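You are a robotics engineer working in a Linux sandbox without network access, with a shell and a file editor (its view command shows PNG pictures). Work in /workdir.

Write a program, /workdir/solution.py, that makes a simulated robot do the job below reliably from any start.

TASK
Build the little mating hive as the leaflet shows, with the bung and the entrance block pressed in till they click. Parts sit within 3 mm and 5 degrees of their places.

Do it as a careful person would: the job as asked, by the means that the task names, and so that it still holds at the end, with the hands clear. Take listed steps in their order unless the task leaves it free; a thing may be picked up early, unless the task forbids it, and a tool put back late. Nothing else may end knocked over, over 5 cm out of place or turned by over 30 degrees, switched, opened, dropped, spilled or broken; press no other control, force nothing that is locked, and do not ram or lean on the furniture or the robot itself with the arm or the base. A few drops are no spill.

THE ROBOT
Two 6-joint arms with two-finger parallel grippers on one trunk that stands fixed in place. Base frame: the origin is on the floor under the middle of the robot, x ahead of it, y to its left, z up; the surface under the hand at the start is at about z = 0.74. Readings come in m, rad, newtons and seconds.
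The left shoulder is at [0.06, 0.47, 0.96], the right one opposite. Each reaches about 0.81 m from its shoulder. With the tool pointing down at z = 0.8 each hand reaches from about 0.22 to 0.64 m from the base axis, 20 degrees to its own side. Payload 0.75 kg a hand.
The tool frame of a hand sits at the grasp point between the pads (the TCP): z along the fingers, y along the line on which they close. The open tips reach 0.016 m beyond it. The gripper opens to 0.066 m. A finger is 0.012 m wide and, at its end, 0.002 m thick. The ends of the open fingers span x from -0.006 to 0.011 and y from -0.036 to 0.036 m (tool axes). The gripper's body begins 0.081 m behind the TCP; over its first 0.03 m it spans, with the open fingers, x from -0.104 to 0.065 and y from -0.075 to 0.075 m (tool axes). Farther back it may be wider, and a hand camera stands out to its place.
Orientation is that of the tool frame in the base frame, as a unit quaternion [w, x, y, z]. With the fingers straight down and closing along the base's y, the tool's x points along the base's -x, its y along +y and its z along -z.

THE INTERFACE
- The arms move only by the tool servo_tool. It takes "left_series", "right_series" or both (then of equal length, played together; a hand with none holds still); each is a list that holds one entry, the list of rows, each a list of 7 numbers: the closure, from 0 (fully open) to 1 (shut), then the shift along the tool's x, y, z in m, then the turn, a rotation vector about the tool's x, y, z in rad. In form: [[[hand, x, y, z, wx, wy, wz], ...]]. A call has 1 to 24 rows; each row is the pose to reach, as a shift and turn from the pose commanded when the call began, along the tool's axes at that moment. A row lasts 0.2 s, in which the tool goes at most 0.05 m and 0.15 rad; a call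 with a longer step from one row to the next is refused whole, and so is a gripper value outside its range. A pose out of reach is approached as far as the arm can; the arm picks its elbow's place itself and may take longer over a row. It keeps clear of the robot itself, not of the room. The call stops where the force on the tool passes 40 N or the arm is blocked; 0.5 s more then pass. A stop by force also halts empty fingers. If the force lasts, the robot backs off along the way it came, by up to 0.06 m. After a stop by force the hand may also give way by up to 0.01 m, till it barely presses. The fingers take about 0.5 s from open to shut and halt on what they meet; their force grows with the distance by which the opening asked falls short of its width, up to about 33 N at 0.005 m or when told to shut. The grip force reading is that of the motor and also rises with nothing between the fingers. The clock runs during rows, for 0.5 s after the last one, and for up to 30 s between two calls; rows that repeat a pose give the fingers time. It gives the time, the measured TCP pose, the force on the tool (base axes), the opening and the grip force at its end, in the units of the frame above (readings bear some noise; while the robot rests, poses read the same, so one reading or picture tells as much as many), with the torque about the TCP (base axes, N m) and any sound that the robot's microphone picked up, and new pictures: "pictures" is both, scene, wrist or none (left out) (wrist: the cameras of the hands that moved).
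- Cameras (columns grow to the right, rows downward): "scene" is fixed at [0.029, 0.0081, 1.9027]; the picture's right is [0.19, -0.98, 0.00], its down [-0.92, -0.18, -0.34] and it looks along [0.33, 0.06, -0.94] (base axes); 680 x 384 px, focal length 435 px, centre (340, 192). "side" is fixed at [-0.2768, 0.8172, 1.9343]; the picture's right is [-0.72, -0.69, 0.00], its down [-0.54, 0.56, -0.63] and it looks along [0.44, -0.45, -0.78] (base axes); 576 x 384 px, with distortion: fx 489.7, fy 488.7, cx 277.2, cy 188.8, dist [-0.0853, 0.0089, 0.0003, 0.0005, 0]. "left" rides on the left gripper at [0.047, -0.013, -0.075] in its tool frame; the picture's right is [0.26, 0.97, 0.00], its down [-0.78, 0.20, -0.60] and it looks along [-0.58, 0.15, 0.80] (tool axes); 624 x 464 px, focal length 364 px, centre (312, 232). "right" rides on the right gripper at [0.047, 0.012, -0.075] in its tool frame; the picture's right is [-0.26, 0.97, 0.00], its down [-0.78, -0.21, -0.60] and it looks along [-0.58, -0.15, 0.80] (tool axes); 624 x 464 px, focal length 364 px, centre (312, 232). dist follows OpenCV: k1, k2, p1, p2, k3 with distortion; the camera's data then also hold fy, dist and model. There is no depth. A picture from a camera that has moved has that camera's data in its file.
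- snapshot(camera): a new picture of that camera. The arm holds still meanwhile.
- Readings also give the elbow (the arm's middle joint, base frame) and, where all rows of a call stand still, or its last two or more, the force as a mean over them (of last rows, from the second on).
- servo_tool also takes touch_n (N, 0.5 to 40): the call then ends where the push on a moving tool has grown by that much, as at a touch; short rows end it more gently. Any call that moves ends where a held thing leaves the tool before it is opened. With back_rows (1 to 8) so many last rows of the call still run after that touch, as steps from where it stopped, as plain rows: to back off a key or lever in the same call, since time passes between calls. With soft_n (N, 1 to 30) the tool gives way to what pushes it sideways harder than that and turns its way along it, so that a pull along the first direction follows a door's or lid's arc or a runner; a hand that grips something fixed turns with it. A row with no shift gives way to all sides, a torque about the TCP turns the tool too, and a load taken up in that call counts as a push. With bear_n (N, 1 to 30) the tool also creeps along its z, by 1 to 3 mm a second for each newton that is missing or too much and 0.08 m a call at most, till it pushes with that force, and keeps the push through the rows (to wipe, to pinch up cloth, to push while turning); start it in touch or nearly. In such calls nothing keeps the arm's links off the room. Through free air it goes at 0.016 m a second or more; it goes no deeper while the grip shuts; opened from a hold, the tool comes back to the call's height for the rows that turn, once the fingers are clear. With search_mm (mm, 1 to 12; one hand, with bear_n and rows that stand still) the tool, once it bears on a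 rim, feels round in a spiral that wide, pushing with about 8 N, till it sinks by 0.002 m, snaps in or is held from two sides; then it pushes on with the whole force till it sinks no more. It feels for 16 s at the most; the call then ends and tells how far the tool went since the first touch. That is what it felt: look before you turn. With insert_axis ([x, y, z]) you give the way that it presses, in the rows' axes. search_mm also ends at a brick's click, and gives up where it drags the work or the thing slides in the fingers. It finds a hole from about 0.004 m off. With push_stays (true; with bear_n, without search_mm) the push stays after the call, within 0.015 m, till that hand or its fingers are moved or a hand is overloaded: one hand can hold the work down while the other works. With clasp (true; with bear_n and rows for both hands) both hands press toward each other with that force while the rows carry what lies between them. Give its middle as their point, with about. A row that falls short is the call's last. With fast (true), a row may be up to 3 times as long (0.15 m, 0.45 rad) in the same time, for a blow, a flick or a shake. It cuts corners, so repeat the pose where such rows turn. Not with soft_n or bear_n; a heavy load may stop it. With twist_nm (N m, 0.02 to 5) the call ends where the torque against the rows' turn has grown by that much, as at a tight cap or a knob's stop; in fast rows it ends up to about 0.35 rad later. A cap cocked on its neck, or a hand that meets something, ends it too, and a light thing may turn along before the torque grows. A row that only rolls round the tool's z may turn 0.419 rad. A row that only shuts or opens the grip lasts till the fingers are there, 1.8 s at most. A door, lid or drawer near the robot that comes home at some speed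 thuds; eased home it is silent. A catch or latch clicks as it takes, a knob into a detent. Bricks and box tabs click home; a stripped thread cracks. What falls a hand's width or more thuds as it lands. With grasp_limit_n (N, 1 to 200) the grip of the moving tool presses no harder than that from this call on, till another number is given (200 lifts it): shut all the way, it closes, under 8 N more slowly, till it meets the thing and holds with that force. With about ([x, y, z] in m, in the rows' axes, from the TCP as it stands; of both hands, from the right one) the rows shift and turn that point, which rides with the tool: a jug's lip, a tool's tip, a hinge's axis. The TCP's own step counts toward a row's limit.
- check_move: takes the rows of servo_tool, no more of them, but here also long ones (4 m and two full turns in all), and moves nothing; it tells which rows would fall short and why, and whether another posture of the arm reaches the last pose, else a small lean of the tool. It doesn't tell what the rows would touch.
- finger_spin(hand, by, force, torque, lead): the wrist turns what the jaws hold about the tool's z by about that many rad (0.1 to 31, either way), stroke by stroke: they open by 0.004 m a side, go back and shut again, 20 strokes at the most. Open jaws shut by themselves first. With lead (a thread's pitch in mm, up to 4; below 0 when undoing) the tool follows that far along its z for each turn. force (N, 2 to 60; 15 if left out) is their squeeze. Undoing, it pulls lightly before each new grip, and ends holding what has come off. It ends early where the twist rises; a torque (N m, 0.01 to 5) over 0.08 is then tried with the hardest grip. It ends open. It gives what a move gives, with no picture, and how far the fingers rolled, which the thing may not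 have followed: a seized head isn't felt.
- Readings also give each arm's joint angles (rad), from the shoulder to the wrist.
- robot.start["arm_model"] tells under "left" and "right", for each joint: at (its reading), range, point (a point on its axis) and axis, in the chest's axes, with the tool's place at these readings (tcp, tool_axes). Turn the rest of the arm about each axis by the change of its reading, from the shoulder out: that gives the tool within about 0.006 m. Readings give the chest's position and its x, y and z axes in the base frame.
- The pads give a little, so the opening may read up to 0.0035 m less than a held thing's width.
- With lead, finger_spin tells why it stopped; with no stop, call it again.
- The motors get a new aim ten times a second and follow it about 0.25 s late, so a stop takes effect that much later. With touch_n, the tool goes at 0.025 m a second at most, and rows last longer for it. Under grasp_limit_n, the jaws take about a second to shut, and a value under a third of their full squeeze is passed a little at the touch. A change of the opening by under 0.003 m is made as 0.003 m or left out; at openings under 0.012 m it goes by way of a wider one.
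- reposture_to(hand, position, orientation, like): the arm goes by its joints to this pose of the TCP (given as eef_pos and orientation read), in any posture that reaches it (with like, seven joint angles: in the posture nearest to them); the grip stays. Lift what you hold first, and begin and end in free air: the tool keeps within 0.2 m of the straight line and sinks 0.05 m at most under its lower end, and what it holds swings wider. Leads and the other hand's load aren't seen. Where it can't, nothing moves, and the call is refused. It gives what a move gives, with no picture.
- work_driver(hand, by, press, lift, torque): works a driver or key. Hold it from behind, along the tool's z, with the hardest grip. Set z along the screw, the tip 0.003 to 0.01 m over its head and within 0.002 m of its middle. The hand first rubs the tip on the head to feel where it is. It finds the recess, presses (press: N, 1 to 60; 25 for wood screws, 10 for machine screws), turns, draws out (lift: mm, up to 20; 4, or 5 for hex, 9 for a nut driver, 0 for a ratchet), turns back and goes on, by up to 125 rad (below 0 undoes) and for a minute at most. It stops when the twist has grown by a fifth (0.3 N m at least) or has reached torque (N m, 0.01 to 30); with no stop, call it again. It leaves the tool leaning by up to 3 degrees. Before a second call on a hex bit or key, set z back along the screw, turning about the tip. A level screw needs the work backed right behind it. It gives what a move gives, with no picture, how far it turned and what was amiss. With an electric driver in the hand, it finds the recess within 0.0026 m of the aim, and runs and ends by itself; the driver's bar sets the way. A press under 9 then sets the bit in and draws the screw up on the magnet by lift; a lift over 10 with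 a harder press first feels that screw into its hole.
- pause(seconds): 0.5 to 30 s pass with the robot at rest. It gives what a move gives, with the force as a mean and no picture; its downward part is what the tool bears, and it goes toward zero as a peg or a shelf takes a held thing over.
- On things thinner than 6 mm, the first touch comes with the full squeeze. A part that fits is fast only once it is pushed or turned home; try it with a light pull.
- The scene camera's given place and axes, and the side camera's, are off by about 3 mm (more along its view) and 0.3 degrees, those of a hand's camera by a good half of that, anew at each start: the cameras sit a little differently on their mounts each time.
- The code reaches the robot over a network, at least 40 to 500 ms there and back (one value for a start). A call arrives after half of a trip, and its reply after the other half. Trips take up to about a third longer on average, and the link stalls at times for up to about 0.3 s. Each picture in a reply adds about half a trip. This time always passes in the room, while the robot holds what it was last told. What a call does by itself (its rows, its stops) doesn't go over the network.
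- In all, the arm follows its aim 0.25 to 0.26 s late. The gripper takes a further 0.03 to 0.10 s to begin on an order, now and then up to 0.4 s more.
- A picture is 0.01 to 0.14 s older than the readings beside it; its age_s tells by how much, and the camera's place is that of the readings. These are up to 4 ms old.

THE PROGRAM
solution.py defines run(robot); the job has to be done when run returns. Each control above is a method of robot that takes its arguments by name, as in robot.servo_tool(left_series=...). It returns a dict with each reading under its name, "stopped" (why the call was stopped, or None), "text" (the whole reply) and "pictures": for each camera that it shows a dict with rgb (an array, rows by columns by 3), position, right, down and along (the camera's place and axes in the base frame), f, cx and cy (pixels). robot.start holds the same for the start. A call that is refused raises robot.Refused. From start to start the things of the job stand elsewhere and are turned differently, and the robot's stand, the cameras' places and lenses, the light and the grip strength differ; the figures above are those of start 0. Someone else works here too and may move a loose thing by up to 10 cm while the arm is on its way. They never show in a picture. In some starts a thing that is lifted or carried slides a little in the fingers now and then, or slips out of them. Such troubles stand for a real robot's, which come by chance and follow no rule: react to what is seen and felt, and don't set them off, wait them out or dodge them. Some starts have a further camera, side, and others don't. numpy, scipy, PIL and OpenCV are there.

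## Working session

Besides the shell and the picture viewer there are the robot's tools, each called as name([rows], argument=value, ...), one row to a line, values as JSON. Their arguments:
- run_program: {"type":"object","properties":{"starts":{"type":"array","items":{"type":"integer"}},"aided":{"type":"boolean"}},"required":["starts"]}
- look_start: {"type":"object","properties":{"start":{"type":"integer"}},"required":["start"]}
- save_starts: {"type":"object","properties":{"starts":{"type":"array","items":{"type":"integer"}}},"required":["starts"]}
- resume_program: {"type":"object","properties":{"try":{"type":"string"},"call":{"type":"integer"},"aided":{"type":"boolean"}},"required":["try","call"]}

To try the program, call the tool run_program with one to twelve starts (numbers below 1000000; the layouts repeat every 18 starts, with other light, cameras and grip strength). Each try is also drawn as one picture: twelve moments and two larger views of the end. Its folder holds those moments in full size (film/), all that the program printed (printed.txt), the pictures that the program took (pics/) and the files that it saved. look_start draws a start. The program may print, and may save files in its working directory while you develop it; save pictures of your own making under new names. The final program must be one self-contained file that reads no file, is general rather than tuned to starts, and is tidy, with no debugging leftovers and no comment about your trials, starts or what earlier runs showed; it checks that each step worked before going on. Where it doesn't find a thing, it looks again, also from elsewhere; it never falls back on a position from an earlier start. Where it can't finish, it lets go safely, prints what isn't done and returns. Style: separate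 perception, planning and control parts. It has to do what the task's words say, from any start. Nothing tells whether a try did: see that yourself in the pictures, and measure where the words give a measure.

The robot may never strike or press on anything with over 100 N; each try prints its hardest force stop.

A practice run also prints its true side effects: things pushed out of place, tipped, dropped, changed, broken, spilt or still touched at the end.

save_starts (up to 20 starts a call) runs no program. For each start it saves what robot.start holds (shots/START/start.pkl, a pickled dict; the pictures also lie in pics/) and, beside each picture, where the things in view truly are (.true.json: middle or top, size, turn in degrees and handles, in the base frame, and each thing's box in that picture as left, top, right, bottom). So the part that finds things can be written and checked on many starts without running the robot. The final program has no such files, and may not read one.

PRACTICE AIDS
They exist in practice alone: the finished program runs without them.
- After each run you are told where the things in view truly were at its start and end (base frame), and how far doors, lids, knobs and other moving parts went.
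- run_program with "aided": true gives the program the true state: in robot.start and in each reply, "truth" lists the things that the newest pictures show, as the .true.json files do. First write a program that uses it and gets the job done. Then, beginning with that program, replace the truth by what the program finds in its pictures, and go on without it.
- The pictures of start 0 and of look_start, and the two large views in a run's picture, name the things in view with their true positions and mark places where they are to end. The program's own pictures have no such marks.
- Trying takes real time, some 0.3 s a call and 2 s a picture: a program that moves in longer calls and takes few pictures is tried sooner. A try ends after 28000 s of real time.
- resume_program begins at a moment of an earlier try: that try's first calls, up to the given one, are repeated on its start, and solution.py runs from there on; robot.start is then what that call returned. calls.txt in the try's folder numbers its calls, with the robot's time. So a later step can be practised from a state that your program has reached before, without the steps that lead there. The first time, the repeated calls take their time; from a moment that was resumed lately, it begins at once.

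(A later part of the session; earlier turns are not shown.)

View /workdir/view/w.png

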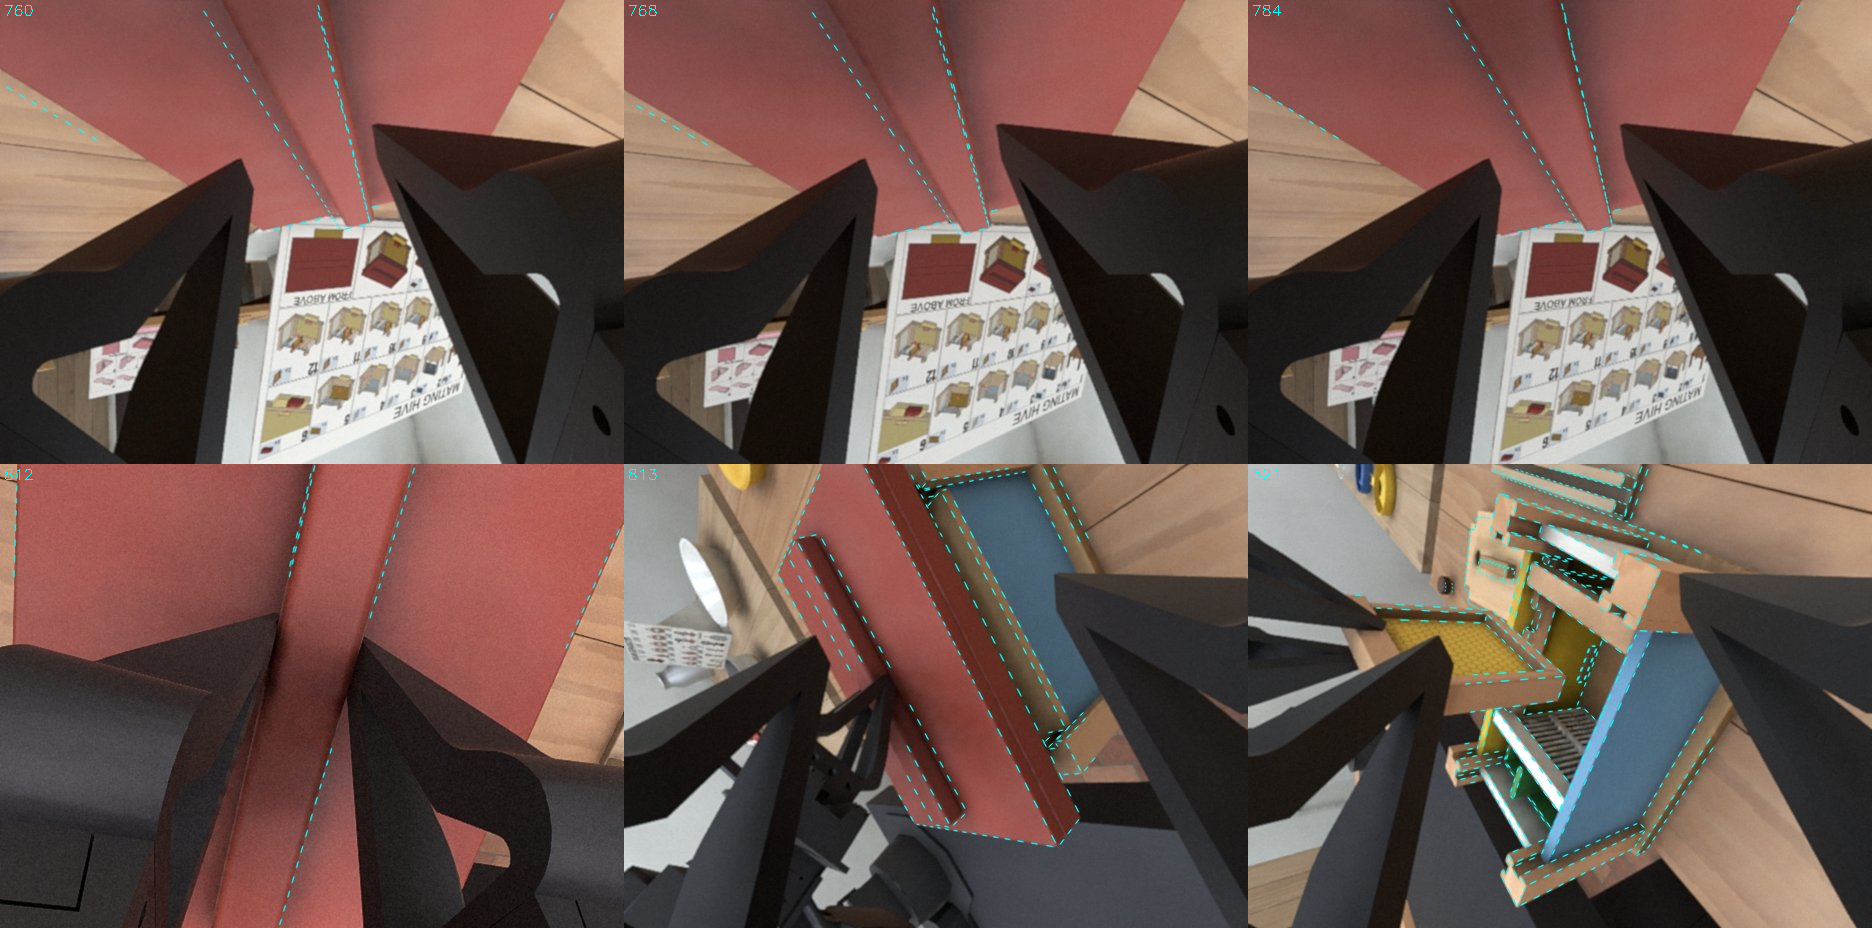

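```bash
cd /workdir; wc -l dev/src/*.py; ls runs | tail -20
```

```text
   104 dev/src/10_geometry.py
   245 dev/src/20_models.py
   433 dev/src/30_perception.py
   123 dev/src/35_survey.py
   133 dev/src/40_planning.py
   385 dev/src/45_plans.py
   185 dev/src/50_control.py
   215 dev/src/60_lookout.py
   150 dev/src/62_handling.py
   242 dev/src/64_fitting.py
   166 dev/src/66_job.py
  2381 total
013_start12
013_start2
013_start6
014_start6
015_start6
016_start1
017_start1
018_start1
019_start1
020_start1
021_start1
022_start1
023_start0
023_start4
024_start23
024_start25
024_start26
024_start27
024_start31
024_start33
```

```bash
cd /workdir; cat dev/src/00* 2>/dev/null; cat dev/src/10_geometry.py dev/src/20_models.py
```

```text
"""Builds the little mating hive with two soft arms and their cameras.

The hive floor is drawn to a station near the left arm, which fits every part
in the leaflet's order. The right arm hands it what it cannot reach, watches
each fit from the side and backs the hive while the entrance block is pressed.

Parts of this file: geometry, models, perception, planning, control, the job.
Lengths are metres, except in the shape tables, which are millimetres.
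"""
import contextlib
import functools
import heapq
import itertools

import cv2
import numpy as np
from scipy.spatial.transform import Rotation


# ============================================================ geometry

def pose(rotation=None, position=(0, 0, 0)):
    """A 4x4 pose, or a stack of them."""
    rotation = np.eye(3) if rotation is None else np.asarray(rotation)
    position = np.asarray(position, float)
    out = np.zeros(np.broadcast_shapes(rotation.shape[:-2], position.shape[:-1]) + (4, 4))
    out[..., :3, :3], out[..., :3, 3], out[..., 3, 3] = rotation, position, 1
    return out


def turn(axis, angle):
    """The pose that turns about x, y or z (axis 0, 1 or 2)."""
    i, j = (axis + 1) % 3, (axis + 2) % 3
    out = np.zeros(np.shape(angle) + (4, 4))
    out[..., axis, axis] = out[..., 3, 3] = 1
    out[..., i, i] = out[..., j, j] = np.cos(angle)
    out[..., j, i] = np.sin(angle)
    out[..., i, j] = -np.sin(angle)
    return out


def shift(x=0.0, y=0.0, z=0.0):
    return pose(None, np.stack(np.broadcast_arrays(x, y, z), -1))


def mm(x=0.0, y=0.0, z=0.0):
    return shift(x / 1000, y / 1000, z / 1000)


def inverse(T):
    back = np.swapaxes(T[..., :3, :3], -1, -2)
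    return pose(back, -(back @ T[..., :3, 3:])[..., 0])


def apply(T, points):
    return np.asarray(points) @ np.swapaxes(T[..., :3, :3], -1, -2) + T[..., None, :3, 3]


def from_vector(v):
    """The pose given by a shift and a rotation vector."""
    return pose(Rotation.from_rotvec(v[3:]).as_matrix(), v[:3])


def to_vector(T):
    return np.r_[T[:3, 3], Rotation.from_matrix(T[:3, :3]).as_rotvec()]


def difference(goal, now):
    """The shift and rotation vector, in base axes, from one pose to another."""
    return to_vector(pose(goal[:3, :3] @ now[:3, :3].T, goal[:3, 3] - now[:3, 3]))


def blend(start, end, share):
    step = difference(end, start) * share
    return pose(from_vector(step)[:3, :3] @ start[:3, :3], start[:3, 3] + step[:3])


def line(start, end, step=0.01):
    """Poses from start to end, the start left out."""
    way = difference(end, start)
    count = int(max(np.linalg.norm(way[:3]), 0.15 * np.linalg.norm(way[3:])) / step) + 1
    return np.array([blend(start, end, (k + 1) / count) for k in range(count)])


def adjoint(T):
    """Carries a small motion given in the frame T into T's parent frame."""
    out = np.zeros((6, 6))
    out[:3, :3] = out[3:, 3:] = T[:3, :3]
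    out[:3, 3:] = np.cross(T[:3, 3], T[:3, :3].T).T
    return out


def yaw_of(T):
    return np.arctan2(T[..., 1, 0], T[..., 0, 0])


def wrap(angle):
    return (angle + np.pi) % (2 * np.pi) - np.pi


def on_table(x, y, yaw):
    return shift(x, y, TABLE) @ turn(2, yaw)


# ============================================================ models

TABLE = 0.74
HANDS = ('left', 'right')
DOWN = np.diag([-1.0, 1.0, -1.0, 1.0])


class Shape:
    """A part made of boxes and round pieces, with the edges a camera can see.

    boxes: (x0, x1, y0, y1, z0, z1, material); material None cuts away.
    rounds: (radius, z0, z1) about the z axis.  rings: (x, radius, z) edges.
    bulk: coarser boxes for collision tests, if the boxes are too many.
    spots: (x, y, z, material) colours seen from above, besides those of the boxes' tops.
    """

    PIECE = 12

    def __init__(self, boxes=(), rounds=(), rings=(), bulk=None, spots=(), upright_edges=True):
        spans = np.sort(np.array([b[:6] for b in boxes], float).reshape(-1, 3, 2))
        edges = self._box_edges(spans, [b[6] for b in boxes]) if boxes else []
        edges = [e for e in edges if upright_edges or e[0, 2] == e[1, 2]]
        pieces, owners = [], []
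        for number, (a, b) in enumerate(edges):
            cuts = np.linspace(a, b, int(np.ceil(np.linalg.norm(b - a) / self.PIECE)) + 1)
            pieces += zip(cuts[:-1], cuts[1:])
            owners += [number] * (len(cuts) - 1)
        for number, (x, radius, z) in enumerate(rings):
            for k, a in enumerate(np.arange(16) * np.pi / 8):
                middle = np.array([x + radius * np.cos(a), radius * np.sin(a), z])
                half = np.array([-np.sin(a), np.cos(a), 0]) * radius * 0.15
                pieces.append((middle - half, middle + half))
                owners.append(len(edges) + 4 * number + k // 4)
        self.pieces, self.owners = np.array(pieces) / 1000, np.array(owners)
        self.solids = spans[[b[6] is not None for b in boxes]] / 1000
        self.rounds = np.array(rounds, float).reshape(-1, 3) / 1000
        self.bulk = self.solids if bulk is None else np.sort(np.reshape(bulk, (-1, 3, 2))) / 1000
        self.bounds = np.stack([self.bulk[..., 0].min(0), self.bulk[..., 1].max(0)], -1)
        self.skin, self.corners = skin(self.bulk), np.array(list(itertools.product(*self.bounds)))
        spots = list(spots)
        for (xs, ys, zs), box in zip(spans, boxes):
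            across = [np.linspace(*s, 2 * int(np.ptp(s) ** 0.5 / 4 + 1) + 1)[1::2] for s in (xs, ys)]
            spots += [(x, y, zs[1], box[6]) for x, y in itertools.product(*across) if box[6]]
        self.spots, self.materials = np.array([s[:3] for s in spots]) / 1000, [s[3] for s in spots]

    @staticmethod
    def _box_edges(spans, materials):
        """Edges of the union of the boxes, and seams between materials."""
        grid = [np.unique(spans[:, a]) for a in range(3)]
        names = [None] + sorted({m for m in materials if m})
        cells = np.zeros([len(g) + 1 for g in grid], int)
        for span, material in zip(spans, materials):
            where = tuple(slice(*(np.searchsorted(grid[a], span[a]) + 1)) for a in range(3))
            cells[where] = names.index(material)
        edges = []
        for axis in range(3):
            u, v = [k for k in range(3) if k != axis]
            c = cells.transpose(u, v, axis)
            a, b, d, e = c[:-1, :-1], c[1:, :-1], c[1:, 1:], c[:-1, 1:]
            flat = ((a == b) & (d == e)) | ((a == e) & (b == d))
            kind = (~flat & (a * b * d * e == 0)) * (1 + a + 8 * b + 64 * d + 512 * e)
            for i, j in zip(*np.nonzero(kind.any(2))):
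                breaks = np.nonzero(np.diff(kind[i, j]))[0]
                for k0, k1 in zip(breaks[:-1], breaks[1:]):
                    if kind[i, j, k0 + 1]:
                        edge = np.zeros((2, 3))
                        edge[:, u], edge[:, v] = grid[u][i], grid[v][j]
                        edge[:, axis] = grid[axis][[k0, k1]]
                        edges.append(edge)
        return edges


def skin(boxes, step=0.024):
    """Points spread over the faces of some boxes."""
    points = []
    for box in boxes:
        axes = [np.linspace(low, high, int((high - low) / step) + 2) for low, high in box]
        grid = np.stack(np.meshgrid(*axes), -1).reshape(-1, 3)
        points.append(grid[((grid == box[:, 0]) | (grid == box[:, 1])).any(1)])
    return np.concatenate(points)


CORNERS = list(itertools.product((-1, 1), (-1, 1)))


def floor_shape():
    base = [(-125, 125, -78, 78, 0, 15, 'pine'), (-55, 55, -108, -78, 0, 14, 'yellow')]
    post = [(99, 120.1, 51.7, 72.9), (94, 99, 64.9, 72.9), (112.1, 120.1, 46.8, 51.7),
            (94, 101.9, 46.8, 51.7), (94, 99, 51.7, 54.7)]
    posts = [(i * a, i * b, j * c, j * d, 15, 140, 'beech')
             for i, j in CORNERS for a, b, c, d in post]
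    bulk = [b[:6] for b in base] + [(i * 94, i * 120, j * 47, j * 73, 15, 140) for i, j in CORNERS]
    return Shape(base + posts, bulk=bulk)


def long_wall_shape(inward, paint, cuts=()):
    y0, y1 = inward * 4.5, inward * 12.5
    teeth = [(-92, -87), (-69.3, -53.9), (-36.3, -20.9), (-3.3, 12.3), (29.8, 40.2), (53.9, 59)]
    boxes = [(-98, 98, -4.5, 4.5, 0, 100, paint), (-92, 59, y0, y1, 72, 84, 'beech')]
    boxes += [(a, b, y0, y1, 84, 89.7, 'beech') for a, b in teeth]
    return Shape(boxes + list(cuts), bulk=[boxes[0][:6], (-92, 59, y0, y1, 72, 90)])


def rack_shape():
    rails = [(-121, 121, y + s * 5.5, y + s * 14.7, 8, 22, 'grey')
             for y in (-56, 0, 56) for s in (-1, 1)]
    return Shape([(-122, 122, -74, 74, 0, 8, 'grey')] + rails, bulk=[(-122, 122, -74, 74, 0, 22)])


def holder_shape():
    rails = [(-118, 118, s * 47, s * 58, 85, 96, 'grey') for s in (-1, 1)]
    legs = [(i * 107, i * 118, j * 47, j * 58, 6, 85, 'grey') for i, j in CORNERS]
    return Shape([(-118, 118, -58, 58, 0, 6, 'grey')] + rails + legs)


def frame_shape():
    top = (-8, 8, -54, 54, -14, 0, 'beech')
    bars = [(-8, 8, s * 37, s * 44, -90, -14, 'beech') for s in (-1, 1)]
    bars += [(-8, 8, -44, 44, -90, -83, 'beech'), (-1.5, 1.5, -37, 37, -83, -14, 'wax')]
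    return Shape([top] + bars, bulk=[top[:6], (-8, 8, -44, 44, -90, -14)])


SHAPES = {
    'floor': floor_shape(),
    'rack': rack_shape(),
    'holder': holder_shape(),
    'back wall': long_wall_shape(-1, 'blue'),
    'front wall': long_wall_shape(1, 'yellow', [(-20.3, 20.3, -4.5, 4.5, 3.2, 13.2, None)]),
    'end wall': Shape([(-51, 51, -4.5, 4.5, 0, 100, 'white')]),
    'block': Shape([(-24, 24, -16, 0, 0, 16, 'red'), (-19.7, 19.7, 0, 9, 4, 12.2, 'pine')]),
    'feeder': Shape([(-20, 20, -44, 44, 0, 80, 'green'), (-17.7, 17.7, -41.7, 41.7, 3, 80, None),
                     (-17, 17, -3, 3, 3, 96, 'green')], upright_edges=False,
                    spots=[(15 * i, 39 * j, z, 'green') for i, j in CORNERS for z in (0, 80)]),
    'excluder': Shape([(-6, 6, -54, 54, -14, 0, 'white'), (-2, 2, -46, 46, -97, -14, 'steel')]),
    'frame': frame_shape(),
    'crown': Shape([(-111, 111, -45.5, 45.5, 0, 8, 'pine'), (-92.5, 92.5, -64, 64, 0, 8, 'pine'),
                    (-38.5, 38.5, -8.6, 8.6, 8, 22, 'beech')],
                   rings=[(78, 12.4, 8)], spots=[(78, 0, 8, 'shade')]),
    'bung': Shape(rounds=[(15.6, 7.6, 19.4), (13.6, 19.4, 21.4), (11.8, 0, 7.6)],
                  rings=[(0, 13.8, 21.5), (0, 15.75, 19.5), (0, 15.75, 7.5)],
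                  bulk=[(-14, 14, -14, 14, 0, 21.5)],
                  spots=[(6 * i, 6 * j, 21.5, 'brown') for i, j in CORNERS]),
    'roof': Shape([(-128.5, 128.5, -81.5, 81.5, 0, 28.7, 'red'),
                   (-109.5, 109.5, -11, 11, 28.7, 46, 'red')]),
}

# The leaflet's steps: name, shape, and place on the floor (x to the right, y to the back).
QUARTER = turn(2, np.pi / 2)
LEAFLET = [
    ('back wall', 'back wall', mm(0, 59.8, 15.8)),
    ('left wall', 'end wall', mm(-107, 0, 15.8) @ QUARTER),
    ('right wall', 'end wall', mm(107, 0, 15.8) @ QUARTER),
    ('front wall', 'front wall', mm(0, -59.8, 15.8)),
    ('block', 'block', mm(0, -64.3, 15.8)),
    ('feeder', 'feeder', mm(78, 0, 15.8)),
    ('excluder', 'excluder', mm(47, 0, 113.8)),
    ('frame 1', 'frame', mm(-78, 0, 113.8)),
    ('frame 2', 'frame', mm(-45, 0, 113.8)),
    ('frame 3', 'frame', mm(-12, 0, 113.8)),
    ('frame 4', 'frame', mm(21, 0, 113.8)),
    ('crown', 'crown', mm(0, 0, 115.8)),
    ('bung', 'bung', mm(78, 0, 116.5)),
    ('roof', 'roof', mm(0, 0, 122)),
]
PLACES = {name: place for name, _, place in LEAFLET}

# The slots of the two stands in which parts are delivered.
SLOTS = {
    'back wall': ('rack', mm(0, 56, 8)),
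    'front wall': ('rack', mm(0, 0, 8)),
    'left wall': ('rack', mm(-68, -56, 8)),
    'right wall': ('rack', mm(68, -56, 8)),
    'excluder': ('holder', mm(94, 0, 110)),
    'frame 1': ('holder', mm(47, 0, 110)),
    'frame 2': ('holder', mm(0, 0, 110)),
    'frame 3': ('holder', mm(-47, 0, 110)),
    'frame 4': ('holder', mm(-94, 0, 110)),
}

# The gripper in its tool frame: a finger is a stack of (z0, z1, x0, x1, thickness).
FULL_OPENING = 0.066
FINGER = np.array([(6, 16, -4, 9, 5), (-4, 6, -9, 12, 8), (-16, -4, -14, 16, 13),
                   (-30, -16, -21, 23, 19), (-52, -30, -30, 31, 25), (-76, -52, -23, 23, 25)]) / 1000
HAND_BOXES = np.array([(-26, 26, -76, 76, -102, -76), (44, 68, -26, 26, -90, -62),
                       (-108, -45, -30, 30, -138, -93), (-45, 45, -26, 26, -135, -84),
                       (-32, 32, -32, 32, -200, -135)]).reshape(-1, 3, 2) / 1000

# What a finger hides, more closely: a wedge bounded by planes (normal, distance), and its root.
FINGER_WEDGE = np.array([(0, -1, 0, 0.3), (0, -1, -0.08, 0.8), (0, 0, 1, 17), (0, 0, -1, 76), (1, 0.25, 0.32, 15),
                         (-1, 0.25, 0.32, 9), (0, 1, 0.36, 9), (0, 1, 0, 27), (1, 0, 0, 32)]) * [1, 1, 1, 0.001]
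FINGER_ROOT = np.array([[(-26, 24.5), (12, 34), (-76, -42)]]) / 1000


def gripper_boxes(opening):
    fingers = [[(x0, x1), sorted((s * opening / 2, s * (opening / 2 + thickness))), (z0, z1)]
               for s in (-1, 1) for z0, z1, x0, x1, thickness in FINGER]
    return np.concatenate([fingers, HAND_BOXES])


class Kinematics:
    """Forward and inverse kinematics of one arm, for single poses or stacks."""

    UPPER, FORE, HAND = (0.0596, 0.3), 0.3, 0.1997
    LOW = np.array([-2.9, -1.7, 0.3, -2.85, 0.05, -2.85])
    HIGH = np.array([2.9, 1.15, 2.95, 2.85, 2.1, 2.85])

    def __init__(self, hand):
        self.sign = -1 if hand == 'left' else 1
        self.shoulder = np.array([0.06, -0.47 * self.sign, 0.96])

    def frames(self, q):
        """The frames of the six joints and of the tool."""
        q = np.moveaxis(np.asarray(q, float), -1, 0)
        links = [turn(2, self.sign * q[0]), turn(1, q[1]),
                 shift(self.UPPER[0], 0, self.UPPER[1]) @ turn(1, q[2]), turn(2, self.sign * q[3]),
                 shift(z=self.FORE) @ turn(1, q[4]), turn(2, self.sign * q[5]), shift(z=self.HAND)]
        return list(itertools.accumulate(links, np.matmul, initial=shift(*self.shoulder)))[1:]

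    def forward(self, q):
        return self.frames(q)[-1]

    def jacobian(self, q, at=None):
        """The motion of a point on the hand, the TCP if left out, for each joint."""
        frames = self.frames(q)
        at = frames[-1][:3, 3] if at is None else at
        axes = [f[:3, k] * (self.sign if k == 2 else 1) for f, k in zip(frames, (2, 1, 1, 2, 1, 2))]
        return np.array([np.r_[np.cross(a, at - f[:3, 3]), a] for a, f in zip(axes, frames)]).T

    def inverse(self, T):
        """Joint angles for tool poses; NaN where the arm doesn't reach."""
        x, y, z = np.moveaxis(T[..., :3, 3] - self.HAND * T[..., :3, 2] - self.shoulder, -1, 0)
        upper, bend = np.hypot(*self.UPPER), np.arctan2(*self.UPPER)
        cosine = (x * x + y * y + z * z - upper ** 2 - self.FORE ** 2) / (2 * upper * self.FORE)
        elbow = np.arccos(np.clip(cosine, -1, 1))
        lift = np.arctan2(np.hypot(x, y), z) - np.arctan2(self.FORE * np.sin(elbow),
                                                          upper + self.FORE * np.cos(elbow))
        waist = np.arctan2(y, x)
        M = np.swapaxes(turn(2, waist) @ turn(1, lift + elbow), -1, -2) @ T
        q = np.stack([self.sign * waist, lift - bend, elbow + bend,
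                      self.sign * np.arctan2(M[..., 1, 2], M[..., 0, 2]),
                      np.arccos(np.clip(M[..., 2, 2], -1, 1)),
                      self.sign * np.arctan2(M[..., 2, 1], -M[..., 2, 0])], -1)
        return np.where(((q > self.LOW) & (q < self.HIGH)).all(-1, keepdims=True), q, np.nan)
```

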